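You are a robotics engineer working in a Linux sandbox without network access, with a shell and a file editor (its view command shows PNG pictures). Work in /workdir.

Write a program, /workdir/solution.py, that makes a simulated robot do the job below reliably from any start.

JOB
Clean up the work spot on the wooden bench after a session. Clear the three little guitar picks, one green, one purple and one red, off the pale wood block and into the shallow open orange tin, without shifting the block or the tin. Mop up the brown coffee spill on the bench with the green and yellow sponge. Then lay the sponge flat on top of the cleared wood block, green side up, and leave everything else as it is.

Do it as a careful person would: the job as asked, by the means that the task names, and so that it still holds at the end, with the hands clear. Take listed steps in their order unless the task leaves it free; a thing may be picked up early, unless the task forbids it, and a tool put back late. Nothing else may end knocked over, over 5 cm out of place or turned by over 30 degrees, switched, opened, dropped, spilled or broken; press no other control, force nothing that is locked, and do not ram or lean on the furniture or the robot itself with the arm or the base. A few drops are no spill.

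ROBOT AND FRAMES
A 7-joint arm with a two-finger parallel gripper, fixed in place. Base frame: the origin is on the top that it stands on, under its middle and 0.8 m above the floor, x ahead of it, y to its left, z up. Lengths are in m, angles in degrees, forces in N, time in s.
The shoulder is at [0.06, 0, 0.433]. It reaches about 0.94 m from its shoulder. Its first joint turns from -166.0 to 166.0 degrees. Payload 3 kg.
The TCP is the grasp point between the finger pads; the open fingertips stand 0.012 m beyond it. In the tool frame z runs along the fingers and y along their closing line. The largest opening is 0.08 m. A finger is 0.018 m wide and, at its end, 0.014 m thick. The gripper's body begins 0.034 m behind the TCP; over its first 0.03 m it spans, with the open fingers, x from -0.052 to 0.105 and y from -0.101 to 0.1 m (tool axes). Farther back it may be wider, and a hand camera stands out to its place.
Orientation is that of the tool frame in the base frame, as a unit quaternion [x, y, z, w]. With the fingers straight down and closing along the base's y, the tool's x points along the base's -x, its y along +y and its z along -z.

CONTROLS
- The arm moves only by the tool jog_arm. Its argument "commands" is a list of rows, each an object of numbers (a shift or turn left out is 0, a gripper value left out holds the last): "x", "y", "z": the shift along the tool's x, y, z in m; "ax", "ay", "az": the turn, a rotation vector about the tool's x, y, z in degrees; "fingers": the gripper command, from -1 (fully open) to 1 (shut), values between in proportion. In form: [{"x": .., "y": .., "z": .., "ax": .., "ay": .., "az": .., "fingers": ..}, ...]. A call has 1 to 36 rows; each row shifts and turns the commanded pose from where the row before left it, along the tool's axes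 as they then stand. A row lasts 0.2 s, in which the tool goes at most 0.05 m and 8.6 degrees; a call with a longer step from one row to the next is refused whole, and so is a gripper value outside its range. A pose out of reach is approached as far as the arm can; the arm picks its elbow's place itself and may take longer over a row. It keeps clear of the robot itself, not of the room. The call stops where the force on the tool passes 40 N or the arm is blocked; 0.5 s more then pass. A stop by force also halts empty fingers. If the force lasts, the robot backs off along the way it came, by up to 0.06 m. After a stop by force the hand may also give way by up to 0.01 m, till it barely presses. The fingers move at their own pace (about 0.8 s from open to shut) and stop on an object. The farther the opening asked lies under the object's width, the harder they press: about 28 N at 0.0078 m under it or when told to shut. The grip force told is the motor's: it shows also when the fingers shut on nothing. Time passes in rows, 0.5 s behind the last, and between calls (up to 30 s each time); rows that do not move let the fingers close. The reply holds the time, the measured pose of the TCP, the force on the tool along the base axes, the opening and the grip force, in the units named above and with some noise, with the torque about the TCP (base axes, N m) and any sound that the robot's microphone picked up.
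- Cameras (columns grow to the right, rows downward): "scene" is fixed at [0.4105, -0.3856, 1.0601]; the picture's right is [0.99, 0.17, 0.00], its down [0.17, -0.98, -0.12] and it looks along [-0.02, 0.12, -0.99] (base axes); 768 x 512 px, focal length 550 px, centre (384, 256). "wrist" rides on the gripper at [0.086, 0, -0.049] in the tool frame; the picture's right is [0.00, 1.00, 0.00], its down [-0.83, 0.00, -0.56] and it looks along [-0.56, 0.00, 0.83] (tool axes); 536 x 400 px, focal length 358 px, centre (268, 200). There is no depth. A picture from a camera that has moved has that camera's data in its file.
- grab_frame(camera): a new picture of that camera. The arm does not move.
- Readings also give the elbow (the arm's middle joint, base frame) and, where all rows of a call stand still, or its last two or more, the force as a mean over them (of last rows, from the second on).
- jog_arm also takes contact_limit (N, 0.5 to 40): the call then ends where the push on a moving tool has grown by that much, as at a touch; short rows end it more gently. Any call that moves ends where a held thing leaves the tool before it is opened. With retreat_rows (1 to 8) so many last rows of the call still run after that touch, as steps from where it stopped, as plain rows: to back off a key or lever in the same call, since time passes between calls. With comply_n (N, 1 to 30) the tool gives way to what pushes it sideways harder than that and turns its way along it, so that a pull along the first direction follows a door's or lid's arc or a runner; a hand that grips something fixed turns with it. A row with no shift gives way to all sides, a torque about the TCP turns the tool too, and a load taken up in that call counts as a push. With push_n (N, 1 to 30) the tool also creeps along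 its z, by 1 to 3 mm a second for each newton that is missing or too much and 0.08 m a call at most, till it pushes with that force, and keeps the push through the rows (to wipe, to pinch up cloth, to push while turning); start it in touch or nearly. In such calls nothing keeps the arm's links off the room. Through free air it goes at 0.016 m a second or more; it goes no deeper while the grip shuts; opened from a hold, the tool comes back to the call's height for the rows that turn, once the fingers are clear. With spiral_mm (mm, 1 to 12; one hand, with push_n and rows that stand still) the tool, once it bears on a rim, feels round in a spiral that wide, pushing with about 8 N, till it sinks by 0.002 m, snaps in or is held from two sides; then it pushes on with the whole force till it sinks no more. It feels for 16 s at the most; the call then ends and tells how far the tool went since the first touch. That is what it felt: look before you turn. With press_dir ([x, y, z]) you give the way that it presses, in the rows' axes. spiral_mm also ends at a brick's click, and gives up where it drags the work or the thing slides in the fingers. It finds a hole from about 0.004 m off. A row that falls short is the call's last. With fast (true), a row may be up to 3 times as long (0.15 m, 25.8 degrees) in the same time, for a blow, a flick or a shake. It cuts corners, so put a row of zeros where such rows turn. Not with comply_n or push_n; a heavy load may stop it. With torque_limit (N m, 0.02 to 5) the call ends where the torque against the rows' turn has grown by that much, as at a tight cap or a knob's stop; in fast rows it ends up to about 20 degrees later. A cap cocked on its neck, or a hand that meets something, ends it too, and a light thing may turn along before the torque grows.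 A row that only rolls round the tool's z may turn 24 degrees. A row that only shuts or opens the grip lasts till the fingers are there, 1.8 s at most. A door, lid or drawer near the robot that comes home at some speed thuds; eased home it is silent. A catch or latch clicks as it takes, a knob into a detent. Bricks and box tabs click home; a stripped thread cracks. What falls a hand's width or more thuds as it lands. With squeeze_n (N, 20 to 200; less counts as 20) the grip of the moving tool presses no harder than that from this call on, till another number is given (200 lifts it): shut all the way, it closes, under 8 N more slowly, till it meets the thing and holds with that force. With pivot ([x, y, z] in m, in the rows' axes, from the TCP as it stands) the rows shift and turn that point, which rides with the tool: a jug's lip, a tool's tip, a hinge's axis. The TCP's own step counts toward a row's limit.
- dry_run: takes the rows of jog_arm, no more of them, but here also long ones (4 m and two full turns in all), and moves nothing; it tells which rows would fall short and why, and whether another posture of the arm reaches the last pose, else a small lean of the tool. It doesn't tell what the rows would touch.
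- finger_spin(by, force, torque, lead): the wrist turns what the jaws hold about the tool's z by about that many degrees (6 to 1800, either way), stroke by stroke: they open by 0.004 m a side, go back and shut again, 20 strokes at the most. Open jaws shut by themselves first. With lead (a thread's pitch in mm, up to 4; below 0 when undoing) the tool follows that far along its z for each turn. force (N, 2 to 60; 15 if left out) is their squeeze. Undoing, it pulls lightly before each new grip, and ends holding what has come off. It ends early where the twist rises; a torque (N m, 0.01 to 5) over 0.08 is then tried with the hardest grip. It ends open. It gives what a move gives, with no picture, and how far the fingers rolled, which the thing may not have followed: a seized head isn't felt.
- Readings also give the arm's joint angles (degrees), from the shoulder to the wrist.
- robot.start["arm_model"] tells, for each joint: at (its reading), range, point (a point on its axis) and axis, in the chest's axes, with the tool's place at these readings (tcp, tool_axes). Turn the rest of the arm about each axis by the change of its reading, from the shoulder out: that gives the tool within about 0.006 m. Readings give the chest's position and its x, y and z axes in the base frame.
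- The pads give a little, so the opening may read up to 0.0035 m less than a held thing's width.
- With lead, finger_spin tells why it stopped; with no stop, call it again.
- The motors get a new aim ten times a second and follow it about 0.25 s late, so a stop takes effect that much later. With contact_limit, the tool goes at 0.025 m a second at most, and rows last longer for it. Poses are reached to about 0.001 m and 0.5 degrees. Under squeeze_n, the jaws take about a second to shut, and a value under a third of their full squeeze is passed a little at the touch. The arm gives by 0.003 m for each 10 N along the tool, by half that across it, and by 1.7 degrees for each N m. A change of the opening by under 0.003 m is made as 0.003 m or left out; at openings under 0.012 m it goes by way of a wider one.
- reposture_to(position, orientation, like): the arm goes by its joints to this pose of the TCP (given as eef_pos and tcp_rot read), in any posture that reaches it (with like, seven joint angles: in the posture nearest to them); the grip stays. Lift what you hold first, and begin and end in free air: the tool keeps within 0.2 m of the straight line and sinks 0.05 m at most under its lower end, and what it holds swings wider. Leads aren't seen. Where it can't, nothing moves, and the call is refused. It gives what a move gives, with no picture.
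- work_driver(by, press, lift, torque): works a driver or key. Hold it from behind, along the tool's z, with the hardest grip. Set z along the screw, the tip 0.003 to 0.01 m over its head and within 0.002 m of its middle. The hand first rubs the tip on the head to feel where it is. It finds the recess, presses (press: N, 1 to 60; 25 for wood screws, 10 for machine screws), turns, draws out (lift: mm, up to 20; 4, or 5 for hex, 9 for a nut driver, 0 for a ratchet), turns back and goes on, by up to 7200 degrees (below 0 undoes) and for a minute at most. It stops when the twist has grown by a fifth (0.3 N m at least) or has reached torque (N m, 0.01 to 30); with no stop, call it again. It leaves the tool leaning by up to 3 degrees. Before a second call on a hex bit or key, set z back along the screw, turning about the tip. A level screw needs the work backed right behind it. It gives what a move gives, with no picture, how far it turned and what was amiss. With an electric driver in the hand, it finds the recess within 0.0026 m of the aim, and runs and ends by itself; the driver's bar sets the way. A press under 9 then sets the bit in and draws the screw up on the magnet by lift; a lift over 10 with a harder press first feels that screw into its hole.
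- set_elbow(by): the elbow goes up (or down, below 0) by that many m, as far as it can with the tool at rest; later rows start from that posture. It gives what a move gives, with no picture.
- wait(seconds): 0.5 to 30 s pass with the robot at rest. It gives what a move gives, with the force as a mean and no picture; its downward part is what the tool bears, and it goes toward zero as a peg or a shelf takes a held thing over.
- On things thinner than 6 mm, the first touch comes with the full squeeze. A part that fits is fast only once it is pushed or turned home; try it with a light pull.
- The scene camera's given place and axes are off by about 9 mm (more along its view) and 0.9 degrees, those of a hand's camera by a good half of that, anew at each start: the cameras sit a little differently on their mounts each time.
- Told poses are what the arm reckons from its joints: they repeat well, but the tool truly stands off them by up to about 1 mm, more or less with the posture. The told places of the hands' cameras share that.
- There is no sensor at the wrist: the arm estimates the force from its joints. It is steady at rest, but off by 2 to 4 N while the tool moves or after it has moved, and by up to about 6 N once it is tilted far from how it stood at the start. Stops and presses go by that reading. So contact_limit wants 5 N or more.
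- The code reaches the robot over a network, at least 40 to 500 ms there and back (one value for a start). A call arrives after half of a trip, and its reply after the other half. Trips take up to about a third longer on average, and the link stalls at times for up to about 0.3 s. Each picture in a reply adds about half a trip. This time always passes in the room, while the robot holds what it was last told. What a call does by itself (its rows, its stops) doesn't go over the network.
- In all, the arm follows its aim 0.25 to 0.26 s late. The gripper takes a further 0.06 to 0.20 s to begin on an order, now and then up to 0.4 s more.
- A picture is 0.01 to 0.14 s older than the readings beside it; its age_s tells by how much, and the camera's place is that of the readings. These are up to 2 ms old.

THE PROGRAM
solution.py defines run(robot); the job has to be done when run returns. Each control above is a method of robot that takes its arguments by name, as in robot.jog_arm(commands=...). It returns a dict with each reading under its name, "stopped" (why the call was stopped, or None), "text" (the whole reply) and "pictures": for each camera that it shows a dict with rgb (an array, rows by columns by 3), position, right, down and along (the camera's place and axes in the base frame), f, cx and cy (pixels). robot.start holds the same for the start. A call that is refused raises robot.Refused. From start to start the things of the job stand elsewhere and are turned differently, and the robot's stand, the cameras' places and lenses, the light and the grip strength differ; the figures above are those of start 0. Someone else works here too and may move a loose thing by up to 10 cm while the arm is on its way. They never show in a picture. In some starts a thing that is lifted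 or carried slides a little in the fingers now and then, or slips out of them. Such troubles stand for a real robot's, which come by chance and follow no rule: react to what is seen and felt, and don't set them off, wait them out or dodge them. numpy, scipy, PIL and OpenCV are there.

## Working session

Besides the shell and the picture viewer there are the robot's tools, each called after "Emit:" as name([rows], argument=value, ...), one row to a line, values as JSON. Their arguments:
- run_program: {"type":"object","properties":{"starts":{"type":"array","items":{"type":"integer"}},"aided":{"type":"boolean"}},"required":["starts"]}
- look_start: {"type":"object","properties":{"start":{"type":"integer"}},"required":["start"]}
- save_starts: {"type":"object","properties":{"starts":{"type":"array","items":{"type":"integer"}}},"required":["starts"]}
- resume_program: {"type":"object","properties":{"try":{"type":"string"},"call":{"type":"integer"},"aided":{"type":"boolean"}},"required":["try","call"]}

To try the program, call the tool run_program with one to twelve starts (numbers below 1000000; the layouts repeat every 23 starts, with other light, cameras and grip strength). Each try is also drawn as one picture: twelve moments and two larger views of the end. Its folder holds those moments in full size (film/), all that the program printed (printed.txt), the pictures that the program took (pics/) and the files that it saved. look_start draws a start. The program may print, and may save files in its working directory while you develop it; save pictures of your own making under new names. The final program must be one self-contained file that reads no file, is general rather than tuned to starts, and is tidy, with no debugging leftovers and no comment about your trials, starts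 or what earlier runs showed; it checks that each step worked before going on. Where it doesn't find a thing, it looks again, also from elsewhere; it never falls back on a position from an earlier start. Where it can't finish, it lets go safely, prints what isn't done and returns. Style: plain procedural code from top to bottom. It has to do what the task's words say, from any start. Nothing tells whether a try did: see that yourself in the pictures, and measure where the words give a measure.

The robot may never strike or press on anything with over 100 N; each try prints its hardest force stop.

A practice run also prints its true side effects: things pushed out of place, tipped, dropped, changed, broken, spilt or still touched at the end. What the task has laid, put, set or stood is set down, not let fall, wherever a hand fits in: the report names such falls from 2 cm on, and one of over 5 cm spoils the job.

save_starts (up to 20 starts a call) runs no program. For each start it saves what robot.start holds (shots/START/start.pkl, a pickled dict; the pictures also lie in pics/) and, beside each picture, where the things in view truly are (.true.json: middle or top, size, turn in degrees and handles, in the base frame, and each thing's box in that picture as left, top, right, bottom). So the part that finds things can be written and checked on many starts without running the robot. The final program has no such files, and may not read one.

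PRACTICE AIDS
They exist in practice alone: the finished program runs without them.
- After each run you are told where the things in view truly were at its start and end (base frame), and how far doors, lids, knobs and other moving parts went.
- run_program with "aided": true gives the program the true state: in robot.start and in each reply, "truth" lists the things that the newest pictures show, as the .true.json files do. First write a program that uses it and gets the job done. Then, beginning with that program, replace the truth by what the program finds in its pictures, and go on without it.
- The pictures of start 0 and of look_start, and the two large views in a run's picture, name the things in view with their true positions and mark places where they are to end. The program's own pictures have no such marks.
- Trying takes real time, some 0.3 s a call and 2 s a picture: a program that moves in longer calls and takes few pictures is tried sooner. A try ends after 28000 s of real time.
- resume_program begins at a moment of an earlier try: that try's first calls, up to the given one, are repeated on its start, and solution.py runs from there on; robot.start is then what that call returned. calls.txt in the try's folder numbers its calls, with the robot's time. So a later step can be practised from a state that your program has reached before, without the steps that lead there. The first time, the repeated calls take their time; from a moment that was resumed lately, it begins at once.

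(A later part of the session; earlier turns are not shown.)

```bash
cd /workdir/work; cat p4_job.py | tail -n +481
```

```text
def plan_shift(job, pitch_costs):
    """Two poses between which the sponge, held by an end, is carried to where it can be grasped."""
    sponge = job["sponge"]
    offset, skew, turn, pitch, roll = grid(
        np.linspace(-0.036, 0.036, 13), (0, -10, 10, -20, 20), (0, 180),
        (0, -15, 15, 25, 35), (0, -8, 8, -14, 14)).T
    starts = make_poses(sponge["xy"] + offset[:, None] * towards(sponge["yaw"]),
                        sponge["z"] + SPONGE_HOLD + np.abs(roll) * 0.0003,
                        sponge["yaw"] + turn + skew, pitch, roll)
    costs = np.abs(offset) / 0.02 + np.abs(skew) / 8 + np.abs(pitch) / 25 + np.abs(roll) / 8
    costs += turning_cost(job, starts) + rate_poses(job, starts, finger_points(OPEN), ("sponge",))
    # Both pads have to bear on the sponge, and the gripper's body has to stay off it.
    costs[np.abs(offset) + SPONGE[1] / 2 * np.tan(np.radians(np.abs(skew))) > 0.041] = np.inf
    usable = [index for index in np.argsort(costs)[:np.isfinite(costs).sum()]
              if sponge_points(sponge, starts[index])[:, 2].min() > -0.033]
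    # The way towards any of these places stays on the bench.
    aims = [job[name]["xy"] for name in ("block", "tin", "spill")]
    aims += [(one + other) / 2 for one, other in itertools.combinations(aims, 2)]
    shifts, shift_costs = [], []
    for aim, length in itertools.product(aims, (0.03, 0.05, 0.07, 0.09, 0.12)):
        way = towards(heading(aim - sponge["xy"]))
        grasps = [plan_grasp(job, dict(sponge, xy=sponge["xy"] + way * along), pitch_costs)[1]
                  for along in (length - 0.015, length)]
        shifts.append(way * length)
        shift_costs.append(min(max(grasps), 12) + length / 0.05)
    best, best_cost = None, np.inf
    for start, cost in zip(starts[usable[:20]], costs[usable[:20]]):
        parts = np.vstack([sponge_points(sponge, start), finger_points(OPEN), finger_roots(OPEN)])
        ways = np.array([np.linspace(start, shifted(start, shift), 7)[1:] for shift in shifts])
        risks = rate_poses(job, ways.reshape(-1, 6), parts, ("sponge",)).reshape(len(ways), -1)
        totals = cost + 3 * risks.max(1) + shift_costs
        if totals.min() < best_cost:
            best, best_cost = (start, ways[np.argmin(totals), -1]), totals.min()
    if best is None:
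        raise Unfinished("the hand can't get at the sponge")
    return best


def grasp_sponge(job, pose):
    """Close the fingers on the sponge, if a look from above shows it still in its place."""
    sponge = job["sponge"]
    travel(job, raised(pose, 0.07))
    seen = see_sponge(look(job))
    if (seen is None or distance(seen["xy"], sponge["xy"]) > 0.007
            or abs(wrap(seen["yaw"] - sponge["yaw"], 180)) > 7):
        job["sponge"] = seen or sponge
        return
    touch_down(job, raised(pose, 0.069), pose[2], 0.005)
    if is_at(job, pose, 0.004):
        set_opening(job, SPONGE_SQUEEZED)
    if is_gripping(job):
        job["held"], job["sponge"] = {"points": sponge_points(sponge, pose), "from": pose}, None
    else:
        set_opening(job, OPEN)
        rise(job, 0.04)


def shift_sponge(job, pitch_costs):
    start, end = plan_shift(job, pitch_costs)
    sponge = job["sponge"]
    grasp_sponge(job, start)
    if job["held"] is not None:
        move(job, [raised(start, 0.008), raised(end, 0.008), end], step=0.008)
        set_opening(job, OPEN)
        job["sponge"] = dict(sponge, xy=sponge["xy"] + end[:2] - start[:2])
        rise(job, 0.05)


def take_sponge(job, pitch_costs):
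    """Grasp the sponge and lift it, first shifting it if the hand can't get at its middle."""
    for _ in range(8):
        pose, cost = plan_grasp(job, find(job, "sponge", see_sponge), pitch_costs)
        if np.isinf(cost):
            shift_sponge(job, pitch_costs)
            continue
        grasp_sponge(job, pose)
        if job["held"] is not None:
            rise(job, 0.035)
            if not lost_sponge(job):
                return
    raise Unfinished("the sponge can't be grasped")


def lost_sponge(job):
    """Whether the hand is empty; a sponge that has slipped out is to be looked for where it did."""
    if job["held"] is None and job["sponge"] is None and job["opening"] < OPEN:
        job["sponge"] = {"xy": job["left_at"], "yaw": job["pose"][3], "z": 0.0}
        rise(job, 0.05)
        set_opening(job, OPEN)
    return job["held"] is None


def set_sponge_down(job, pose):
    """Lower the sponge to the pose and let go if it comes to rest there; tells whether it did."""
    travel(job, raised(pose, 0.03))
    if lost_sponge(job):
        return False
    level = pose[2] - SPONGE_HOLD
    touched = touch_down(job, raised(pose, 0.029), level + FINGERTIP - 0.003, 0.004)
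    rests = touched and is_at(job, pose, 0.018)
    if rests:
        set_opening(job, OPEN)
        job["sponge"] = {"xy": pose[:2], "yaw": pose[3], "z": level}
    rise(job, 0.04)
    return rests


def put_sponge_aside(job):
    """Set the sponge down where it was used for wiping, if it is still in hand."""
    if not lost_sponge(job):
        rest = job["rest"]
        set_sponge_down(job, make_poses(rest, SPONGE_HOLD, rest[3], job["held"]["from"][4]))


def on_block(job):
    return dict(job["block"], z=BLOCK[2])


# ---------------------------------------------------------------- the spill

def plan_wipe(job, stain, pitch):
    """A loop of poses that rubs the sponge over all of the stain's points, and its cost."""
    parts = np.vstack([held_sponge_points(pitch), finger_points(SPONGE_SQUEEZED)])
    middle = (stain.min(0) + stain.max(0)) / 2
    shifts = grid(*[np.linspace(-0.024, 0.024, 5)] * 2)
    shifts = shifts[np.argsort(np.linalg.norm(shifts, axis=1), kind="stable")]
    spokes, parts_of_way = towards(np.arange(0, 360, 30)), np.linspace(0, 1, 6)
    level, best, best_cost = SPONGE_HOLD - 0.004, None, np.inf
    for yaw in np.arange(0, 360, 15):
        poses = make_poses(middle + shifts, level, yaw, pitch)
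        free = np.isfinite(rate_poses(job, poses, parts, ("sponge",)))
        if not free.any():
            continue
        home, frame = middle + shifts[np.argmax(free)], {"xy": middle, "yaw": yaw}
        local = in_frame(frame, stain)
        rim = local[(local @ spokes.T).argmax(0)]
        beyond_sponge = rim - np.clip(rim, (-0.028, -0.016), (0.028, 0.016))
        ends = from_frame(frame, beyond_sponge + 0.008 * spokes)
        rays = home + (ends - home)[:, None] * parts_of_way[:, None]
        poses = make_poses(rays.reshape(-1, 2), level, yaw, pitch)
        costs = rate_poses(job, poses, parts, ("sponge",), 0.0).reshape(rays.shape[:2])
        last = np.cumprod(np.isfinite(costs), 1).sum(1) - 1
        loop = rays[np.arange(len(rays)), last]
        rubs = sum(outside({"xy": place, "yaw": yaw}, SPONGE, stain) < -0.006 for place in loop)
        path = make_poses(np.vstack([home, loop]), level, yaw, pitch)
        cost = 150 * np.mean(1 - np.minimum(rubs, 3) / 3)
        cost += (costs[np.arange(len(rays)), last].mean() + turning_cost(job, path[0])) / 2
        if cost < best_cost:
            best, best_cost = path, cost
    return best, best_cost


def wipe(job, path):
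    """Press the sponge on the bench and rub it round the loop; tells whether it stayed in hand."""
    home, loop = path[0], list(path[1:])
    down = (np.array([0, 0, -1]) @ tool_axes(home)).tolist()
    travel(job, raised(home, 0.035))
    if job["held"] is not None:
        touch_down(job, raised(home, 0.034), FINGERTIP + 0.004, 0.004)
    for _ in range(3):
        if job["held"] is not None:
            poses = [raised(pose, job["pose"][2] - pose[2]) for pose in loop * 2 + [home]]
            follow(job, poses, step=0.014, push_n=5, press_dir=down)
    rise(job, 0.035)
    return job["held"] is not None


def spill_is_gone(job, points):
    """Look till its points have shown clean: the sponge hides many, and shadows look brown too."""
    spill, clean = job["spill"], np.zeros(len(points), bool)
    for twists, slant in ((None, 9.0), (None, 20.0), ([280], 14.0), ([190], 14.0), ([100], 14.0)):
        clean |= see_clean(look_at(job, spill["xy"], 0.0, 0.17, twists, slant), spill, points)
        if clean.mean() > 0.99:
            return True
    return False


def pitches_for_block(job):
    """The pitches with which a sponge can be laid on the block, and their costs."""
    return {pitch: abs(pitch) / 12 for pitch in SPONGE_PITCHES
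            if np.isfinite(plan_grasp(job, on_block(job), {pitch: 0})[1])}


def mop_spill(job):
    """Wipe till the spill's place looks clean; tells whether it does."""
    if job["stain"] is None:
        outline = find(job, "spill", see_spill)["outline"]
        points = box_points(*zip(outline.min(0), outline.max(0)), spacing=0.004)
        job["stain"] = points[outside_outline(outline, points) < 0.002]
    points = job["stain"]
    for _ in range(4):
        if lost_sponge(job):
            costs = {pitch: cost + plan_wipe(job, points, pitch)[1]
                     for pitch, cost in pitches_for_block(job).items()}
            least = min(costs.values(), default=np.inf)
            if np.isinf(least):
                raise Unfinished("the sponge can't be brought to the spill")
            take_sponge(job, {pitch: cost for pitch, cost in costs.items() if cost < least + 3})
        path, _ = plan_wipe(job, points, job["held"]["from"][4])
        if path is None:
            raise Unfinished("the sponge can't be brought to the spill")
        job["rest"] = path[0]
        if wipe(job, path) and spill_is_gone(job, points):
            return True
        # The sponge works its way up in the fingers, so each wipe gets a new grasp.
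        put_sponge_aside(job)
    return False


# ---------------------------------------------------------------- the sponge on the block

def lies_on_block(job, sponge):
    along, across = np.abs(in_frame(job["block"], sponge["xy"]))
    askew = abs(wrap(sponge["yaw"] - job["block"]["yaw"], 180))
    return sponge["z"] > BLOCK[2] / 2 and along < 0.025 and across < 0.008 and askew < 12


def lay_sponge(job):
    for _ in range(7):
        if lost_sponge(job):
            sponge = find(job, "sponge", see_sponge)
            if lies_on_block(job, sponge):
                return True
            found = sponge["z"] < BLOCK[2] / 2 and find_block(job)
            take_sponge(job, pitches_for_block(job))
            found = found or find_block(job)
        else:
            found = find_block(job)
        if lost_sponge(job):
            continue
        pose, cost = plan_grasp(job, on_block(job), {job["held"]["from"][4]: 0})
        if not (found and np.isfinite(cost) and set_sponge_down(job, pose)):
            put_sponge_aside(job)
    raise Unfinished("the sponge doesn't stay on the block")


# ---------------------------------------------------------------- the job

def let_go(job):
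    """Put back whatever is held, and raise the hand."""
    if job["held"] is not None:
        pose = job["held"]["from"]
        travel(job, raised(pose, 0.03))
        if touch_down(job, raised(pose, 0.029), pose[2] - 0.004, 0.004) or is_at(job, pose, 0.004):
            set_opening(job, job["opening"] + (0.008 if job["opening"] < SPONGE_SQUEEZED else 0.04))
    for height in (0.06, 0.2):
        if job["pose"][2] < height:
            rise(job, height - job["pose"][2])


def attempt(job, step):
    """Carry out a step, beginning it anew with empty hands where the arm meets something."""
    for again in (False, True, True, True):
        try:
            if again:
                let_go(job)
            return step(job)
        except Blocked:
            continue
    raise Unfinished("the arm keeps meeting something on its way")


def run(robot):
    job = {"robot": robot, "opening": OPEN, "held": None, "left_at": None,
           "calibrated": False, "mount": np.zeros(6), "scene_shift": np.zeros(3),
           "heights": np.full(MAP_COUNT[0] * MAP_COUNT[1], MAP_LEVELS[-1]), "berth": BERTH,
           "along_bench": None, "block": None, "tin": None, "sponge": None, "spill": None,
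           "stain": None, "delivered": [], "failed": []}
    take_reading(job, robot.start)
    steps = {"putting all picks into the tin": clear_picks, "mopping up the spill": mop_spill,
             "laying the sponge on the block": lay_sponge}
    undone = list(steps)
    try:
        attempt(job, survey)
        for name, step in steps.items():
            if attempt(job, step):
                undone.remove(name)
    except (Unfinished, robot.Refused) as trouble:
        print(f"Stopped, as {trouble}.")
    try:
        let_go(job)
    except (Unfinished, robot.Refused) as trouble:
        print(f"The hand couldn't be drawn back, as {trouble}.")
    print("Not done, or not seen to be: " + "; ".join(undone) + "." if undone else "All done.")
```

```bash
cd /workdir/work; cat p2_see.py; cat dev_tail.py; cat slips2.py
```

```text
# ---------------------------------------------------------------- plane geometry

def turn2(angle):
    c, s = np.cos(np.radians(angle)), np.sin(np.radians(angle))
    return np.array([[c, -s], [s, c]])


def towards(angle):
    return np.stack([np.cos(np.radians(angle)), np.sin(np.radians(angle))], -1)


def heading(vector):
    return np.degrees(np.arctan2(vector[..., 1], vector[..., 0]))


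def distance(one, other):
    return np.linalg.norm(np.asarray(one)[..., :2] - np.asarray(other)[..., :2], axis=-1)


def wrap(angle, period=360.0):
    return (angle + period / 2) % period - period / 2


def at_height(points, z):
    points = np.asarray(points, float)
    return np.concatenate([points[..., :2], np.full(points.shape[:-1] + (1,), z)], -1)


def in_frame(thing, points):
    """Points in the axes of a thing, which is a dict with its middle "xy" and its "yaw"."""
    return (np.asarray(points)[..., :2] - thing["xy"]) @ turn2(thing["yaw"])


def from_frame(thing, points):
    return np.asarray(points) @ turn2(thing["yaw"]).T + thing["xy"]


def corners(thing, size, margin=0.0):
    half = np.array(size[:2]) / 2 + margin
    return from_frame(thing, np.array([(-1, -1), (1, -1), (1, 1), (-1, 1)]) * half)


def outside(thing, size, points):
    """How far points lie outside a thing's rectangle; below 0 within it."""
    return (np.abs(in_frame(thing, points)) - np.array(size[:2]) / 2).max(-1)


def grid(*axes):
    return np.stack(np.meshgrid(*axes), -1).reshape(-1, len(axes))


def box_points(*ranges, spacing=0.017):
    return grid(*(np.linspace(low, high, int(np.ceil((high - low) / spacing)) + 1)
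                  for low, high in ranges))


def sides_of(outline):
    """A convex, anticlockwise outline's outward normals and its sides' distances from 0."""
    sides = np.roll(outline, -1, 0) - outline
    normals = np.stack([sides[:, 1], -sides[:, 0]], 1) / np.linalg.norm(sides, axis=1)[:, None]
    return normals, (normals * outline).sum(1)


def outside_outline(outline, points):
    normals, distances = sides_of(outline)
    return (np.asarray(points)[..., :2] @ normals.T - distances).max(-1)


def area_of(outline):
    return cv2.contourArea(np.float32(outline * 1000)) / 1e6


def middle_of(outline):
    moments = cv2.moments(np.float32(outline * 1000))
    return np.array([moments["m10"], moments["m01"]]) / max(moments["m00"], 1e-9) / 1000


# ---------------------------------------------------------------- pictures

def make_view(picture):
    """A picture as tint (two log colour ratios) and log brightness, with its camera."""
    logs = np.log(cv2.GaussianBlur(np.float32(picture["rgb"]), (0, 0), 0.9) + 4)
    tint = np.dstack([logs[..., 0] - logs[..., 1], logs[..., 1] - logs[..., 2]])
    light = logs.mean(2)
    woody = (np.linalg.norm(tint - WOOD_TINT, axis=2) < 0.17) & (light > 3.0)
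    wood = np.median(tint[woody], 0) if woody.mean() > 0.05 else WOOD_TINT
    eye = np.array(picture["position"], float)
    axes = np.array([picture["right"], picture["down"], picture["along"]], float)
    return {"tint": np.float32(tint - wood), "light": light, "shown": np.ones(light.shape, bool),
            "told": (eye, axes), "eye": eye, "axes": axes, "f": picture["f"],
            "centre": np.array([picture["cx"], picture["cy"]]) - 0.5}


def remount(view, mount):
    """The view with its camera shifted (m) and turned (rad) in the camera's own axes."""
    eye, axes = view["told"]
    return dict(view, eye=eye + mount[:3] @ axes,
                axes=Rotation.from_rotvec(mount[3:]).as_matrix() @ axes)


def to_pixels(view, points):
    local = (np.asarray(points) - view["eye"]) @ view["axes"].T
    return view["centre"] + view["f"] * local[..., :2] / np.maximum(local[..., 2:], 1e-3)


def to_plane(view, pixels, z):
    rays = at_height((np.asarray(pixels, float) - view["centre"]) / view["f"], 1.0) @ view["axes"]
    return view["eye"][:2] + rays[..., :2] * (z - view["eye"][2]) / np.minimum(rays[..., 2:], -1e-3)


def sample(view, image, points):
    """The image's values where the points show in it; 0 for points beyond its borders."""
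    pixels = np.clip(np.round(to_pixels(view, points)), -1, 9999).astype(int)
    rows, columns = image.shape[:2]
    inside = (pixels >= 0).all(-1) & (pixels < (columns, rows)).all(-1)
    values = image[np.clip(pixels[..., 1], 0, rows - 1), np.clip(pixels[..., 0], 0, columns - 1)]
    values[~inside] = 0
    return values


def top_down(view, image, frame, z, half, step):
    """The image as seen from above, on the level z around a frame; rows run along its y."""
    count = 2 * int(round(half / step)) + 1
    cells = np.float32([(0, 0), (1, 0), (1, 1), (0, 1)]) * 10 + count // 2
    pixels = to_pixels(view, at_height(from_frame(frame, (cells - count // 2) * step), z))
    warp = cv2.getPerspectiveTransform(cells, np.float32(pixels))
    return cv2.warpPerspective(np.float32(image), warp, (count, count),
                               flags=cv2.INTER_LINEAR | cv2.WARP_INVERSE_MAP)


def steepness(image):
    return np.sqrt(sum(cv2.Sobel(image, cv2.CV_32F, *way, scale=1 / 8) ** 2
                       for way in ((1, 0), (0, 1))).sum(2))


def ring_around(view, outline, gap, z):
    """The points in sight that lie on the level z, by the gap outside an outline."""
    spokes = outline - middle_of(outline)
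    spokes /= np.linalg.norm(spokes, axis=1, keepdims=True).clip(0.005)
    ring = at_height(outline + gap * spokes, z)
    return ring[sample(view, view["shown"], ring)]


def patches(view, mask, z, least_area, gap=3):
    """The mask's patches with their outlines on the level z; "cut" if partly out of sight."""
    mask = mask & view["shown"]
    joined = cv2.morphologyEx(np.uint8(mask), cv2.MORPH_CLOSE, np.ones((gap, gap)))
    inner = ndimage.binary_erosion(view["shown"], iterations=gap)
    found = []
    for contour in cv2.findContours(joined, cv2.RETR_EXTERNAL, cv2.CHAIN_APPROX_NONE)[0]:
        outline = to_plane(view, contour[:, 0], z)
        own = inner[contour[:, 0, 1], contour[:, 0, 0]]
        if own.sum() < 8 or area_of(outline) < least_area:
            continue
        inside = cv2.drawContours(np.zeros_like(joined), [contour], 0, 1, -1) > 0
        # The light's colour changes along the bench, so a tint is taken against what is around.
        around = sample(view, view["tint"], ring_around(view, outline, 0.025, z))
        around = np.vstack([around[np.linalg.norm(around, axis=1) < 0.6], (0, 0)])
        tint = np.median(view["tint"][inside & mask], 0) - np.median(around, 0)
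        middle, sides, yaw = cv2.minAreaRect(np.float32(outline * 1000))
        found.append({"xy": np.array(middle) / 1000, "yaw": yaw, "length": max(sides) / 1000,
                      "area": area_of(outline), "outline": outline, "border": contour[own, 0],
                      "cut": not own.all(), "tint": tint})
    return found


def bare_wood(view):
    """The mask of the large, even areas of bench or floor."""
    image = cv2.GaussianBlur(np.dstack([view["tint"], view["light"] * 0.3]), (0, 0), 1.6)
    even = (steepness(image) < 0.016) & (np.linalg.norm(image[..., :2], axis=2) < 0.3)
    labels, _ = ndimage.label(ndimage.binary_opening(even & view["shown"], np.ones((5, 5))))
    sizes = np.bincount(labels.ravel())
    tints = [np.bincount(labels.ravel(), image[..., part].ravel()) / sizes for part in (0, 1)]
    woody = (sizes > 2500) & (np.hypot(*tints) < 0.14) | (sizes > 20000)
    return ndimage.binary_closing(woody[labels] & (labels > 0), np.ones((7, 7)))


# ---------------------------------------------------------------- finding things in a picture

def fit_silhouette(view, patch, size, low, high):
    """The pose of a box whose part between two levels shows as the patch."""
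    pixels = patch["border"][::max(1, len(patch["border"]) // 150)]
    layers = np.array([to_plane(view, pixels, z) for z in np.linspace(low, high, 3)])
    grain = max(0.001, np.linalg.norm(at_height(patch["xy"], high) - view["eye"]) / view["f"])

    def misses(guess):
        return outside({"xy": guess[:2] * grain, "yaw": guess[2]}, size, layers).min(0) / grain

    middle = middle_of(layers[1]) / grain
    fit = min((least_squares(misses, [*middle, patch["yaw"] + turn], loss="soft_l1", max_nfev=40)
               for turn in (0, 90)), key=lambda fit: fit.cost)
    filled = min(1.0, patch["area"] / (0.9 * size[0] * size[1]))
    return {"xy": fit.x[:2] * grain, "yaw": fit.x[2], "z": high - size[2], "cut": patch["cut"],
            "misfit": np.mean(np.abs(fit.fun)) + (1 if patch["cut"] else 8) * (1 - filled)}


def best_fit(fits):
    good = [fit for fit in fits if fit["misfit"] < 3]
    return min(good, key=lambda fit: fit["misfit"], default=None)


def see_sponge(view):
    """The sponge by its green face, on the bench or on the block."""
    red, yellow = view["tint"].transpose(2, 0, 1)
    fits = []
    for top in (SPONGE[2], SPONGE[2] + BLOCK[2]):
        for patch in patches(view, (red < -0.36) & (yellow > -0.35), top, 0.002):
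            teal = patch["tint"][1] < -0.1
            if not teal and patch["length"] < 0.15:
                fits.append(fit_silhouette(view, patch, SPONGE, top - SCOURER, top))
    return best_fit(fits)


def is_orange(red, yellow):
    """Whether a tint is neither red nor brown; sheen and shade change the tin's a good deal."""
    return max(-0.085, red - 0.73) < yellow < (red if red > 0.55 else red - 0.2)


def see_tin(view):
    red, yellow = view["tint"].transpose(2, 0, 1)
    fits = []
    for reddish in ((red > 0.2) & (yellow > -0.35), (red > 0.24) & (yellow < red - 0.08)):
        for patch in patches(view, reddish, TIN[2], 0.003):
            if is_orange(*patch["tint"]) and patch["length"] < 0.15:
                fits.append(fit_silhouette(view, patch, TIN, 0.0, TIN[2]))
    return best_fit(fits)


def see_spill(view):
    """The brown, dark, puddle-sized patch with bare wood around it."""
    red, yellow = view["tint"].transpose(2, 0, 1)
    brown = (red > 0.08) & (yellow > 0.1) & (red + yellow > 0.33)
    brown &= (yellow > red - 0.15) | (view["light"] < 2.9)
    bare, tin = bare_wood(view), see_tin(view)
    best, best_score = None, 0.0
    for patch in patches(view, brown, 0.0, 0.001, gap=9):
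        redness, yellowness = patch["tint"]
        coffee = 0.24 < redness < 0.62 and yellowness >= max(redness - 0.26, 0.66 - redness)
        in_tin = tin is not None and outside(tin, TIN, patch["xy"]) < 0
        if not coffee or in_tin or patch["length"] > 0.13:
            continue
        ring = ring_around(view, patch["outline"], 0.016, 0.0)
        if len(ring) < 20:
            continue
        around = np.mean(sample(view, bare, ring))
        darker = (np.median(sample(view, view["light"], ring))
                  - np.median(sample(view, view["light"], at_height(patch["outline"], 0.0))))
        if around > 0.55 and darker > 0.2 and around * patch["area"] > best_score:
            hull = cv2.convexHull(np.float32(patch["outline"]))[:, 0].astype(float)
            best, best_score = dict(patch, outline=hull, z=0.0), around * patch["area"]
    return best


def see_clean(view, spill, places):
    """For each place in the spill: whether it shows as no browner than the wood around it."""
    span = np.arange(-spill["length"], spill["length"], 0.002)
    ring, points = at_height(spill["xy"] + grid(span, span), 0.0), at_height(places, 0.0)
    apart = outside_outline(spill["outline"], ring)
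    ring = ring[sample(view, view["shown"], ring) & (apart > 0.008) & (apart < 0.03)]
    image = cv2.GaussianBlur(np.dstack([view["tint"], view["light"]]), (0, 0), 2)
    wood = sample(view, image, ring)
    wood = wood[np.linalg.norm(wood[:, :2], axis=1) < 0.25]
    if len(wood) < 50:
        return np.zeros(len(places), bool)
    red, yellow, light = sample(view, image, points).T
    browner = red + yellow > np.percentile(wood[:, :2].sum(1), 85) + 0.12
    return sample(view, view["shown"], points) & ~(browner & (light < np.median(wood[:, 2])))


def even_regions(view, limit):
    """Labels of the areas of even tint, each grown up to the steepest change around it."""
    tint = cv2.GaussianBlur(view["tint"], (0, 0), 0.9)
    labels, _ = ndimage.label(ndimage.binary_opening(steepness(tint) < limit, np.ones((2, 2))))
    _, nearest = ndimage.distance_transform_edt(labels == 0, return_indices=True)
    grown, numbers = labels[tuple(nearest)], np.arange(labels.max() + 1)
    means = np.stack([ndimage.mean(tint[..., part], labels, numbers) for part in (0, 1)], 1)
    for _ in range(3):
        for shift in ((0, 1), (1, 0), (0, -1), (-1, 0)):
            other = np.roll(grown, shift, (0, 1))
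            rows, columns = np.nonzero((other != grown) & (labels == 0))
            own, near = (np.linalg.norm(tint[rows, columns] - means[choice[rows, columns]], axis=1)
                         for choice in (grown, other))
            better = rows[near < own], columns[near < own]
            grown[better] = other[better]
    return grown, np.bincount(labels.ravel()), means


def pick_colour(tint):
    hue = heading(tint) % 360
    if np.linalg.norm(tint) < 0.16 or 0 < hue < 135:
        return None
    return "green" if hue < 245 else "purple" if hue < 291 else "red"


def fit_pick(view, pixels):
    """A pick's outline fitted to a region's border: its place, and its height by its size."""
    level = BLOCK[2] + PICK_THICKNESS / 2
    points = to_plane(view, pixels, level)
    middle, drop = middle_of(points), view["eye"][2] - level
    flank = (middle - view["eye"][:2]) * PICK_THICKNESS / drop / 2
    normals, distances = sides_of(PICK_OUTLINE)

    def misses(guess):
        turned = normals @ turn2(guess[2]).T
        return ((points - middle - guess[:2] / 1000) @ turned.T - np.abs(turned @ flank)
                - distances * guess[3]).max(1) * 1000

    scale = np.sqrt(area_of(points) / area_of(PICK_OUTLINE))
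    guesses = [np.array([0, 0, yaw, scale]) for yaw in range(0, 360, 10)]
    guesses.sort(key=lambda guess: np.std(misses(guess)))
    fit = min((least_squares(misses, guess, loss="cauchy", f_scale=0.3, x_scale=[1, 1, 5, 0.05],
                             max_nfev=25) for guess in guesses[:4]), key=lambda fit: fit.cost)
    scale = max(fit.x[3], 0.1)
    return {"pixel": to_pixels(view, at_height(middle + fit.x[:2] / 1000, level)), "yaw": fit.x[2],
            "z": view["eye"][2] - drop / scale, "misfit": np.mean(np.abs(fit.fun)) / scale}


def border_pixels(region):
    """Evenly spaced points on the outer edge of a mask's outermost pixels."""
    filled = np.uint8(ndimage.binary_fill_holes(region))
    fine = cv2.resize(filled, None, fx=4, fy=4, interpolation=cv2.INTER_NEAREST)
    border = max(cv2.findContours(fine, cv2.RETR_EXTERNAL, cv2.CHAIN_APPROX_NONE)[0], key=len)
    return (border[::max(1, len(border) // 120), 0] - 1.5) / 4


def see_picks(view, rough=False):
    """The pick-shaped patches of the picks' colours; rough lets less exact shapes pass."""
    found = []
    for limit in (0.022, 0.04, 0.07):
        labels, core_sizes, tints = even_regions(view, limit)
        for label, box in enumerate(ndimage.find_objects(labels), 1):
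            colour = pick_colour(tints[label])
            if box is None or colour is None or core_sizes[label] < 8:
                continue
            pixels = border_pixels(labels[box] == label) + (box[1].start, box[0].start)
            points = to_plane(view, pixels, BLOCK[2] / 2)
            sides = cv2.minAreaRect(np.float32(points * 1000))[1]
            if not (0.00022 < area_of(points) < 0.0016 and max(sides) < 1.6 * min(sides)):
                continue
            ring = middle_of(points) + 0.026 * towards(np.arange(0, 360, 15))
            around = sample(view, view["tint"], at_height(ring, BLOCK[2] / 2))
            on_wood = np.mean(np.linalg.norm(around, axis=1) < 0.2) > 0.4
            if rough and not on_wood:
                continue
            pick = fit_pick(view, pixels)
            if pick["misfit"] < (1.6 if rough else 0.75):
                found.append(dict(pick, colour=colour, on_wood=on_wood))
    picks = []
    for pick in sorted(found, key=lambda pick: pick["misfit"]):
        pick["xy"] = to_plane(view, pick["pixel"], BLOCK[2])
        if all(np.linalg.norm(pick["xy"] - other["xy"]) > 0.008 for other in picks):
            picks.append(pick)
    return picks


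def colours_in_tin(view, tin):
    """The picks' colours that show on the tin's floor, where picks may cover each other."""
    half, step = TIN[0] / 2, 0.001
    tint = top_down(view, view["tint"], tin, TIN_FLOOR, half, step)
    inner = top_down(view, view["shown"], tin, TIN_FLOOR, half, step) > 0.99
    along, across = np.meshgrid(*[np.abs(np.linspace(-half, half, len(tint)))] * 2)
    inner &= (along < TIN[0] / 2 - 0.006) & (across < TIN[1] / 2 - 0.006)
    if not inner.any():
        return set()
    red, yellow = tint.transpose(2, 0, 1)
    redder, yellower = (tint - np.median(tint[inner], 0)).transpose(2, 0, 1)
    masks = {"green": (red < -0.2) & (yellow > -0.2),
             "purple": (yellow < -0.3) & (yellower < -0.25) & (redder < -0.15) & (red > -0.15),
             "red": (yellow < -0.05) & (redder > 0.12) & (redder - yellower > 0.35)}
    return {colour for colour, mask in masks.items()
            if ndimage.binary_opening(mask & inner, np.ones((4, 4))).sum() > 40}


def edge_scores(view, frame, half, step):
    """For each place around the frame: how well the picture shows the block's edges there."""
    length, width, height = BLOCK_FACE
    wood = view["shown"] & (np.linalg.norm(view["tint"], axis=2) < 0.35)
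    wood = ndimage.binary_erosion(wood, iterations=3)
    stack = np.dstack([view["tint"] * 1.5, view["light"], wood])
    spots = np.arange(-int(round(half / step)), int(round(half / step)) + 1) * step
    eye = in_frame(frame, view["eye"])
    total = 0.0
    for z in (height - 0.001, 0.0):
        image = top_down(view, stack, frame, z, half, step)
        valid = cv2.erode(np.float32(image[..., 3] > 0.99), np.ones((3, 3)))
        for axis, reach, side in ((0, length / 2, width), (1, width / 2, length)):
            slope = cv2.Sobel(image[..., :3], cv2.CV_32F, 1 - axis, axis, scale=0.002 / 8 / step)
            slope = np.clip(slope, -0.15, 0.15) * valid[..., None]
            span = (side - 0.008) / 3 / step
            window = (1, int(span) | 1) if axis == 0 else (int(span) | 1, 1)
            line = np.tanh(np.linalg.norm(cv2.blur(slope, window), axis=2) / 0.09)
            for sign in (-1, 1):
                facing = sign * (eye[axis] - spots) > reach if z == 0 else np.ones(len(spots))
                for third in (-1, 0, 1):
                    shift = np.array([sign * reach / step, third * span])
                    shift = shift if axis == 0 else shift[::-1]
                    moved = cv2.warpAffine(line, np.float32([[1, 0, -shift[0]], [0, 1, -shift[1]]]),
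                                           line.shape)
                    total = total + moved * (facing[None, :] if axis == 0 else facing[:, None])
    return total, spots


def fit_block(views, guess, reach, turn, allowed=None):
    """The pose, within reach and turn of the guess, that best fits the edges in the views."""
    best = dict(guess)
    for step, yaw_step in ((0.002, 3.0), (0.001, 1.0)):
        start, best, half = best, dict(best, score=-1.0), reach + BLOCK[0] / 2 + 0.008
        for yaw in start["yaw"] + np.arange(-turn, turn + 0.1, yaw_step):
            frame = {"xy": start["xy"], "yaw": yaw}
            results = [edge_scores(view, frame, half, step) for view in views]
            scores = (sum(result[0] for result in results) / len(views)).ravel()
            places = from_frame(frame, grid(results[0][1], results[0][1]))
            near = np.flatnonzero(np.linalg.norm(places - start["xy"], axis=1) <= reach)
            if allowed is not None:
                near = near[allowed(places[near], yaw)]
            if len(near) and scores[near].max() > best["score"]:
                index = near[np.argmax(scores[near])]
                best = {"xy": places[index], "yaw": yaw, "z": 0.0, "score": scores[index]}
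        reach, turn = 0.004, 2.0
    return best


# ---- dev only
import time as _t, json as _j, pickle as _pk, traceback as _tb
_L=open('log.txt','w'); _T0=_t.process_time()
def _s(v,d=0):
        if 'robot' in v: return 'job'
        if 'light' in v: return 'view'
        return '{'+','.join('%s:%s'%(k,_s(x,d+1)) for k,x in v.items() if k not in('view','outline','border','tint','pixel','points','picks','whole','area'))+'}'
    if isinstance(v,np.ndarray): return str(np.round(v,4).tolist()).replace(' ','') if v.size<8 else 'arr%s'%(v.shape,)
    if isinstance(v,(list,tuple)): return '['+','.join(_s(x,d+1) for x in v[:5])+']'
    if isinstance(v,(float,np.floating)): return '%.4g'%v
    if callable(v): return v.__name__
    return str(v)
def _log(*a): _L.write(' '.join(map(str,a))+'\n'); _L.flush()
def _wrap(n):
    f=globals()[n]
    def g(*a,**k):
        t=_t.process_time()
        if n in _ENTER: _log('>>',n)
        r=f(*a,**k)
        _log('  =',n,_s([x for x in a if not(isinstance(x,dict) and('robot' in x or 'light' in x))]) if n in _ARGS else '','->',_s(r),'(%.1fs)'%(_t.process_time()-t)); return r
    g.__name__=n; globals()[n]=g
_ENTER='survey clear_picks take_pick put_pick mop_spill take_sponge shift_sponge grasp_sponge hover_over_pick tin_shows_all_picks wipe lay_sponge find_block search_picks tip_over let_go set_sponge_down'.split()
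_ARGS='plan_grasp plan_wipe'.split()
for _n in _ENTER+'see_upright_picks find_upright_pick plan_wipe plan_release plan_shift fit_mount fit_block see_tin see_sponge see_spill loose_picks picks_on_block_level pick_clusters'.split(): _wrap(_n)
_sc=see_clean
def see_clean(v,s,p):
    r=_sc(v,s,p); _log('  = see_stain  -> 0 clean %.2f shown %.2f'%(r.mean(),sample(v,v['shown'],at_height(p,0.)).mean())); return r
_pp=plan_pinch
def plan_pinch(job,pick,picks):
    r=_pp(job,pick,picks); _log('  = pinch',pick['colour'],_s(r),'skew %.0f'%abs(wrap(r[0][3]+90-pick['yaw'],180))); return r
_pg=plan_grasp
def plan_grasp(job,s,pc):
    r=_pg(job,s,pc)
    if s is job['sponge']: _log('  = grasp',_s(pc),_s(r))
    return r
class _R:
    def __init__(s,r): s._r=r; s.start=r.start; s.Refused=r.Refused; s.n=0
    def __getattr__(s,n):
        f=getattr(s._r,n)
        def g(**k):
            try: r=f(**k)
            except s.Refused as e: _log('REFUSED',n,str(e)[:200]); raise
            s.n+=1
            if n=='grab_frame':
                _log('#%d'%s.n,'PIC',k['camera'],[(t['name'][:6],t['centre'],t.get('yaw')) for t in r.get('truth',[]) if t['name'] in('guitar pick','sponge','orange pick tin','wood block')]); return r
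            ax=Rotation.from_quat(r['tcp_rot']).as_matrix()
            _log('#%d'%s.n,n[:4],k.get('camera') or len(k.get('commands',[])),''.join(' '+x[:4] for x in k if x not in('commands','camera','position','orientation','like')),'t%.1f'%r['time'],r['eef_pos'],'y%.0f p%.0f'%(heading(ax[:,1])+90,np.degrees(np.arcsin(ax[2,0]))),'F',r['force'],'op',r['opening'],'g',r['gripper_force'],'q',[round(x) for x in r['joint angles']],(r['stopped'] or '')[:70], 'SHORT' if 'short' in r['text'] else '', [l for l in r['text'].split('\n') if not l.startswith(('time','eef_pos','tcp_rot','force','ft_t','opening','gripper_f','joint','elbow','chest','stop'))] or '')
            return r
        return g
_run=run; _JOB={}
_tr=take_reading
def take_reading(job,r):
    _JOB['job']=job; return _tr(job,r)
def run(robot):
    try: _run(_R(robot))
    except Exception: _log(_tb.format_exc()); print(_tb.format_exc()[-600:])
    j=_JOB['job']; print('t',j['reading']['time'],'cpu %.0f'%(_t.process_time()-_T0))
    _pk.dump({k:({a:b for a,b in v.items() if a!='view'} if isinstance(v,dict) else v) for k,v in j.items() if k not in('robot','reading')},open('job.pkl','wb'))
import re,glob,pickle,numpy as np,sys
tot=0;over=0;n=0;zs=[]
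for d in sorted(sum((glob.glob('../runs/%s*'%a) for a in sys.argv[1:]),[])):
    try: L=open(d+'/log.txt').read().split('\n'); job=pickle.load(open(d+'/job.pkl','rb'))
    except Exception: continue
    if any('INJECT drop' in l for l in L) or job['tin'] is None: continue
    n+=1; held=None; k=0; tin=job['tin']; last=None
    for l in L:
        m=re.match(r'#(\d+) .* t([\d.]+) \[([-\d.]+), ([-\d.]+), ([-\d.]+)\].* op ([\d.]+) g ([-\d.]+)',l)
        if not m: continue
        t,x,y,z,op,g=map(float,m.groups()[1:])
        a=np.radians(tin['yaw']); dx,dy=x-tin['xy'][0],y-tin['xy'][1]; out=max(abs(dx*np.cos(a)+dy*np.sin(a))-.0475,abs(-dx*np.sin(a)+dy*np.cos(a))-.039)
        if held and op<.033: tot+=t-last; over+=(t-last)*(out<.005 and z>.066)
        last=t
        if g>2 and op>.01 and held is None: held=(t,op,g); k+=1
        if held and g<2:
            if op<held[1]+.003: print(d[8:],'%s#%d after %.0fs z%.2f grip %.1f, %.0f mm outside tin, call %s %s'%('SPONGE' if held[1]>.032 else 'pick',k,t-held[0],z,held[2],out*1000,m[1],l.split()[1]))
            elif op<.045: zs.append(t-held[0])
            held=None
print(n,'runs; carry s/pick %.1f; share of carry high over tin %.2f'%(np.mean(zs),over/tot))
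```

```bash
cd /workdir/work; cat lg.sh; ls ../runs | tail -15; d=$(ls -d ../runs/040*220*); grep -n "take_pick\|put_pick" $d/log.txt | head; sed -n '/>> take_pick/,/>> mop_spill/p' $d/log.txt | grep -v "= pinch" | cut -c1-170 | head -90; python3 slips2.py 03 04 | tail -12
```

```text
#!/bin/bash
# lg.sh run from to : compact log between call numbers
f=$(ls -d /workdir/runs/$1* | head -1)/log.txt
awk -v a=$2 -v b=$3 '/^#/{n=substr($1,2)+0} n>=a&&n<=b' $f | sed -e 's/ PIC \(wrist\|scene\).*/ PIC \1/' -e "s/\['mean force.*\]//" -e 's/stopped in row \([0-9]*\): the force on the tool changed.*ask/TOUCH\1/' -e 's/; the commanded pose.\{0,20\}//' -e 's/, /,/g' -e 's/jog_ //' -e 's/misfit/mf/g' -e 's/cut:False,//g' -e 's/ *([0-9.]*s)//' | cut -c1-${4:-200}
039_start200
039_start206
039_start211
040_start200
040_start212
040_start213
040_start214
040_start215
040_start216
040_start217
040_start218
040_start219
040_start220
040_start221
040_start222
65:>> take_pick
71:  = take_pick  -> None (0.0s)
72:>> put_pick
80:  = put_pick  -> None (0.3s)
98:>> take_pick
104:  = take_pick  -> None (0.0s)
105:>> put_pick
127:  = put_pick  -> None (1.5s)
143:>> take_pick
149:  = take_pick  -> None (0.0s)
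>> take_pick
#37 jog_ 1  t52.0 [0.4407, 0.1325, 0.1067] y-67 p0 F [0.0, -0.8, 0.8] op 0.0308 g 0.0 q [18, 24, 0, 152, -2, 5, -92]   ['mean force: [0.1, -0.81, 0.86]']
#38 jog_ 3  t53.2 [0.441, 0.1327, 0.0648] y-67 p0 F [0.3, -0.2, 0.5] op 0.0308 g 0.2 q [19, 32, 0, 149, -3, -1, -91]   
#39 jog_ 13  cont t56.0 [0.4417, 0.1319, 0.0572] y-67 p0 F [-0.6, 0.2, 2.0] op 0.0308 g 0.0 q [19, 34, 0, 148, -3, -2, -91] stopped in row 11: the force on the tool chang
#40 jog_ 1  t57.1 [0.4418, 0.1319, 0.0574] y-67 p0 F [-0.3, 0.6, 2.0] op 0.0237 g 6.8 q [19, 34, 0, 148, -3, -2, -91]   ['mean force: [-0.43, 0.45, 2.09]']
#41 jog_ 2  t58.1 [0.4408, 0.1314, 0.0872] y-67 p0 F [-0.1, -0.3, -0.2] op 0.0237 g 6.8 q [18, 28, 0, 150, -3, 2, -91]   
  = take_pick  -> None (0.0s)
>> put_pick
#42 jog_ 4  t59.6 [0.4403, 0.1308, 0.2146] y-67 p0 F [0.7, 0.4, 1.5] op 0.0237 g 6.3 q [14, 2, 4, 156, 0, 22, -93]   
#43 repo 0  t60.8 [0.3899, 0.1908, 0.2149] y-44 p0 F [0.2, -0.6, -0.1] op 0.0237 g 6.7 q [20, -1, 10, 160, 0, 21, -106]   
#44 repo 0  t62.5 [0.3136, 0.2459, 0.2152] y-13 p0 F [0.4, -0.8, 1.1] op 0.0209 g 0.1 q [43, -5, 1, 165, -1, 20, -122] the held thing left the tool; the commanded pose is
#45 repo 0  t63.4 [0.3101, 0.2474, 0.2152] y-12 p-0 F [-0.2, 0.3, 1.7] op 0.0209 g 0.0 q [44, -5, 1, 165, 0, 20, -124]   
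#46 jog_ 3  t64.6 [0.3114, 0.2478, 0.1298] y-12 p0 F [0.3, -0.3, 1.2] op 0.0209 g 0.0 q [44, 15, 0, 162, -3, 3, -121]   
#47 PIC wrist []
  = see_tin  -> {xy:[0.2843,0.252],yaw:91.07,z:0,cut:False,misfit:2.089} (0.0s)
  = put_pick  -> None (0.3s)
#48 jog_ 1  t66.1 [0.3113, 0.2477, 0.1299] y-12 p0 F [0.3, -0.3, 1.1] op 0.0796 g 0.0 q [44, 15, 0, 162, -3, 3, -121]   ['mean force: [0.36, -0.29, 1.11]']
#49 jog_ 3  t67.4 [0.3108, 0.2479, 0.2195] y-12 p0 F [0.9, -0.1, -0.4] op 0.0796 g 0.1 q [41, -6, 4, 165, 1, 21, -124]   
#50 repo 0  t68.5 [0.3648, 0.2143, 0.2199] y-22 p-0 F [-1.0, 0.7, 0.7] op 0.0796 g 0.2 q [36, -3, 0, 161, 0, 22, -123]   
#51 repo 0  t70.0 [0.4539, 0.116, 0.2199] y-41 p-0 F [-0.7, 0.0, 1.0] op 0.0796 g 0.1 q [26, 2, -9, 154, 1, 24, -123]   
#52 jog_ 2  t71.0 [0.4539, 0.1164, 0.1648] y-41 p-0 F [1.9, 0.0, 2.6] op 0.0796 g 0.1 q [24, 13, -6, 153, 6, 14, -127]   
#53 PIC wrist []
  = loose_picks  -> [{yaw:269.2,z:0.045,misfit:0.1565,colour:red,on_wood:True,xy:[0.4915,0.1146]},{yaw:-0.03937,z:0.045,misfit:0.227,colour:green,on_wood:True,xy:[0.3907,
>> hover_over_pick
#54 repo 0  t73.7 [0.4938, 0.116, 0.1642] y-24 p-0 F [0.0, -0.3, 0.7] op 0.0796 g 0.1 q [19, 16, -3, 146, 3, 18, -143]   
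#55 jog_ 2  t74.7 [0.4938, 0.1154, 0.1081] y-24 p0 F [0.2, 0.0, 0.6] op 0.0796 g 0.0 q [17, 26, -2, 144, 3, 9, -144]   
#56 PIC wrist []
  = loose_picks  -> [{yaw:268.7,z:0.045,misfit:0.1543,colour:red,on_wood:True,xy:[0.493,0.1145]},{yaw:-1.18,z:0.045,misfit:0.3308,colour:green,on_wood:True,xy:[0.3931,0.1
  = hover_over_pick  -> {yaw:268.7,z:0.045,misfit:0.1543,colour:red,on_wood:True,xy:[0.493,0.1145],pinch:[0.4952,0.1155,0.0573,335.6855,0.0,0.0],width:0.02439} (0.9s)
>> take_pick
#57 jog_ 1  t76.9 [0.4935, 0.1154, 0.1082] y-24 p0 F [0.2, 0.1, 0.3] op 0.0313 g 0.1 q [17, 26, -2, 144, 3, 9, -144]   ['mean force: [0.18, 0.02, 0.34]']
#58 jog_ 3  t78.2 [0.4957, 0.1152, 0.0643] y-24 p-0 F [0.5, -0.4, 1.4] op 0.0313 g 0.0 q [16, 34, 0, 140, 3, 5, -143]   
#59 jog_ 13  cont t80.7 [0.4947, 0.1156, 0.057] y-24 p-0 F [0.1, -0.5, 2.4] op 0.0313 g 0.0 q [16, 36, 0, 140, 3, 4, -143] stopped in row 10: the force on the tool change
#60 jog_ 1  t81.7 [0.4947, 0.1155, 0.0572] y-24 p-0 F [-0.2, -0.2, 3.1] op 0.0237 g 6.9 q [15, 36, 0, 140, 3, 4, -143]   ['mean force: [0.09, -0.59, 1.95]']
#61 jog_ 2  t82.8 [0.4948, 0.1154, 0.0869] y-24 p-0 F [0.8, 0.0, 0.5] op 0.0237 g 7.3 q [15, 30, 0, 142, 2, 7, -143]   
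  = take_pick  -> None (0.0s)
>> put_pick
#62 jog_ 4  t84.3 [0.4942, 0.1159, 0.2158] y-24 p-0 F [1.4, 0.6, -0.9] op 0.0237 g 6.7 q [14, 8, 1, 147, 1, 25, -141]   
#63 repo 0  t85.6 [0.4213, 0.1892, 0.2147] y-19 p0 F [0.8, -2.0, 1.1] op 0.0237 g 7.4 q [20, 3, 7, 155, -1, 22, -133]   
#64 repo 0  t86.9 [0.3097, 0.2464, 0.2148] y-11 p-0 F [0.9, 0.2, 1.3] op 0.0237 g 6.6 q [43, -5, 1, 165, 0, 20, -124]   
#65 jog_ 3  t88.1 [0.3094, 0.2473, 0.1307] y-12 p0 F [-0.3, -1.2, 1.1] op 0.0237 g 7.3 q [44, 15, 0, 162, -3, 3, -121]   
#66 PIC wrist []
  = see_tin  -> {xy:[0.2841,0.2518],yaw:90.81,z:0,cut:False,misfit:2.034} (0.0s)
  = plan_release  -> [0.2982,0.245,0.0183,360.8084,0.0,0.0] (0.4s)
#67 repo 0  t90.3 [0.2979, 0.2451, 0.1303] y1 p0 F [0.2, -1.1, 0.9] op 0.0237 g 7.1 q [45, 14, 0, 164, -4, 2, -132]   
#68 jog_ 2  t91.3 [0.298, 0.2449, 0.0784] y1 p-0 F [0.1, -0.1, 1.7] op 0.0237 g 7.7 q [45, 27, -1, 160, -5, -6, -131]   
#69 PIC wrist []
  = see_tin  -> {xy:[0.2831,0.2516],yaw:90.47,z:0,cut:True,misfit:1.301} (0.0s)
#70 jog_ 13  cont t94.9 [0.2983, 0.2451, 0.0188] y1 p0 F [0.2, 1.0, 2.5] op 0.0237 g 7.5 q [47, 41, -2, 154, -5, -14, -131]   
#71 jog_ 1  t95.9 [0.2982, 0.2451, 0.0188] y1 p0 F [0.2, 1.1, 2.5] op 0.0317 g 0.1 q [47, 41, -2, 154, -5, -14, -131]   ['mean force: [0.19, 1.02, 2.49]']
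#72 jog_ 2  t96.9 [0.2987, 0.2448, 0.044] y1 p0 F [-0.8, 1.4, 0.2] op 0.0317 g 0.0 q [47, 35, -2, 156, -6, -12, -130]   
#73 jog_ 2  t97.9 [0.2983, 0.2448, 0.0789] y1 p0 F [0.3, 1.5, -0.2] op 0.0317 g 0.0 q [46, 27, -2, 160, -7, -7, -130]   
#74 jog_ 1  t99.3 [0.2984, 0.2449, 0.0788] y1 p0 F [0.3, 1.5, -0.1] op 0.0798 g 0.0 q [46, 27, -2, 160, -7, -7, -130]   ['mean force: [0.34, 1.46, -0.08]']
#75 jog_ 2  t100.5 [0.2989, 0.2441, 0.1301] y1 p0 F [0.1, 0.6, -0.5] op 0.0798 g 0.1 q [45, 15, 0, 164, -4, 2, -133]   
#76 repo 0  t101.6 [0.3098, 0.2464, 0.1302] y-12 p0 F [-0.1, -0.4, 1.3] op 0.0798 g 0.2 q [46, 15, -1, 162, 1, 3, -124]   
#77 PIC wrist []
  = see_tin  -> {xy:[0.2845,0.252],yaw:91.15,z:0,cut:False,misfit:2.157} (0.0s)
  = loose_picks  -> [] (0.3s)
  = put_pick  -> None (1.5s)
#78 jog_ 3  t103.4 [0.3091, 0.246, 0.2202] y-12 p0 F [1.4, 0.1, -0.2] op 0.0798 g 0.1 q [46, -6, -1, 165, -1, 21, -123]   
#79 repo 0  t104.5 [0.3627, 0.214, 0.2196] y-22 p-0 F [-0.7, 0.6, 0.1] op 0.0798 g 0.1 q [41, -3, -6, 162, -1, 22, -122]   
#80 repo 0  t106.0 [0.4546, 0.1159, 0.2199] y-41 p-0 F [-0.1, -0.2, 1.1] op 0.0798 g 0.1 q [31, 2, -14, 154, 2, 24, -124]   
#81 jog_ 2  t107.0 [0.4539, 0.1167, 0.1653] y-41 p-0 F [-1.3, 0.7, 1.9] op 0.0798 g 0.0 q [29, 13, -10, 153, 10, 14, -129]   
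#82 PIC wrist []
  = loose_picks  -> [{yaw:-0.2484,z:0.045,misfit:0.2685,colour:green,on_wood:True,xy:[0.3908,0.1308]}] (0.6s)
>> hover_over_pick
#83 repo 0  t109.8 [0.3917, 0.1329, 0.1649] y-67 p-0 F [0.7, -0.2, 0.0] op 0.0798 g 0.0 q [21, 7, 1, 163, -1, 10, -90]   
#84 jog_ 2  t111.1 [0.3918, 0.1332, 0.1074] y-67 p0 F [0.4, 0.1, 0.7] op 0.0798 g 0.0 q [22, 21, -1, 160, -2, -1, -89]   
#85 PIC wrist []
  = loose_picks  -> [{yaw:-0.4297,z:0.045,misfit:0.1479,colour:green,on_wood:True,xy:[0.3899,0.1301]}] (0.6s)
  = hover_over_pick  -> {yaw:-0.4297,z:0.045,misfit:0.1479,colour:green,on_wood:True,xy:[0.3899,0.1301],pinch:[0.3909,0.1322,0.0573,292.5703,0.0,0.0],width:0.02439} (1.0s
>> take_pick
#86 jog_ 1  t113.2 [0.392, 0.1336, 0.1077] y-67 p0 F [1.1, 0.6, 0.9] op 0.0315 g 0.1 q [22, 21, -1, 160, -2, -1, -89]   ['mean force: [1.07, 0.55, 0.87]']
#87 jog_ 3  t114.4 [0.3905, 0.1319, 0.064] y-67 p0 F [0.4, 0.4, 0.7] op 0.0315 g 0.0 q [22, 31, 0, 156, -3, -6, -89]   
#88 jog_ 12  cont t117.1 [0.3917, 0.1323, 0.0572] y-68 p-0 F [-0.3, 0.8, 1.7] op 0.0315 g 0.1 q [21, 32, 0, 156, -3, -8, -89] stopped in row 10: the force on the tool cha
#89 jog_ 1  t118.2 [0.3917, 0.1323, 0.0572] y-68 p-0 F [0.2, 1.3, 0.9] op 0.0237 g 7.6 q [21, 32, 0, 156, -3, -8, -89]   ['mean force: [-0.08, 1.15, 1.28]']
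#90 jog_ 2  t119.2 [0.3915, 0.1319, 0.0876] y-68 p-0 F [1.2, 1.5, 0.4] op 0.0237 g 7.4 q [21, 26, 0, 158, -3, -4, -88]   
  = take_pick  -> None (0.0s)
>> put_pick
#91 jog_ 4  t120.7 [0.391, 0.1324, 0.2146] y-68 p-0 F [0.0, 0.4, -1.4] op 0.0237 g 7.9 q [17, -4, 5, 164, 1, 20, -91]   
#92 repo 0  t121.8 [0.3612, 0.1857, 0.215] y-44 p0 F [0.9, -1.8, 0.7] op 0.0237 g 7.4 q [32, -5, 0, 164, -1, 20, -104]   
#93 repo 0  t123.1 [0.3099, 0.2466, 0.2149] y-11 p-0 F [1.4, 0.0, 0.2] op 0.0237 g 7.5 q [40, -5, 4, 165, 1, 20, -125]   
#94 jog_ 3  t124.3 [0.3102, 0.2469, 0.1301] y-12 p-0 F [1.0, -1.4, 2.1] op 0.0237 g 7.3 q [44, 15, 0, 162, -1, 3, -123]   
#95 PIC wrist []
  = see_tin  -> {xy:[0.2835,0.2519],yaw:91.55,z:0,cut:True,misfit:1.8} (0.0s)
#96 jog_ 1  t125.6 [0.3092, 0.2463, 0.1498] y-12 p-0 F [2.4, 0.5, -0.1] op 0.0237 g 7.8 q [44, 10, 1, 163, -1, 6, -123]   
#97 repo 0  t126.6 [0.3214, 0.2467, 0.1497] y-8 p0 F [-0.4, -1.2, 0.9] op 0.0237 g 7.9 q [41, 11, 2, 162, -2, 7, -127]   
#98 PIC wrist []
  = see_tin  -> {xy:[0.2846,0.2515],yaw:90.63,z:0,cut:False,misfit:1.978} (0.1s)
  = plan_release  -> [0.2706,0.2514,0.0217,360.6296,-12.0,0.0] (0.4s)
032_start1132 pick#1 after 30s z0.08 grip 11.7, -4 mm outside tin, call 67 jog_
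032_start1132 pick#2 after 5s z0.13 grip 15.0, 137 mm outside tin, call 102 repo
033_start1103 pick#1 after 1s z0.08 grip 7.8, 47 mm outside tin, call 41 jog_
034_start1081 pick#1 after 2s z0.09 grip 10.3, 179 mm outside tin, call 42 jog_
039_start1131 pick#3 after 4s z0.13 grip 10.0, 110 mm outside tin, call 117 repo
039_start206 pick#3 after 1s z0.09 grip 10.0, 58 mm outside tin, call 124 jog_
040_start212 pick#1 after 15s z0.21 grip 7.7, 52 mm outside tin, call 66 repo
040_start214 pick#3 after 2s z0.13 grip 18.0, 47 mm outside tin, call 100 jog_
040_start220 pick#1 after 5s z0.22 grip 6.8, -10 mm outside tin, call 44 repo
51 runs; carry s/pick 17.5; share of carry high over tin 0.42
```

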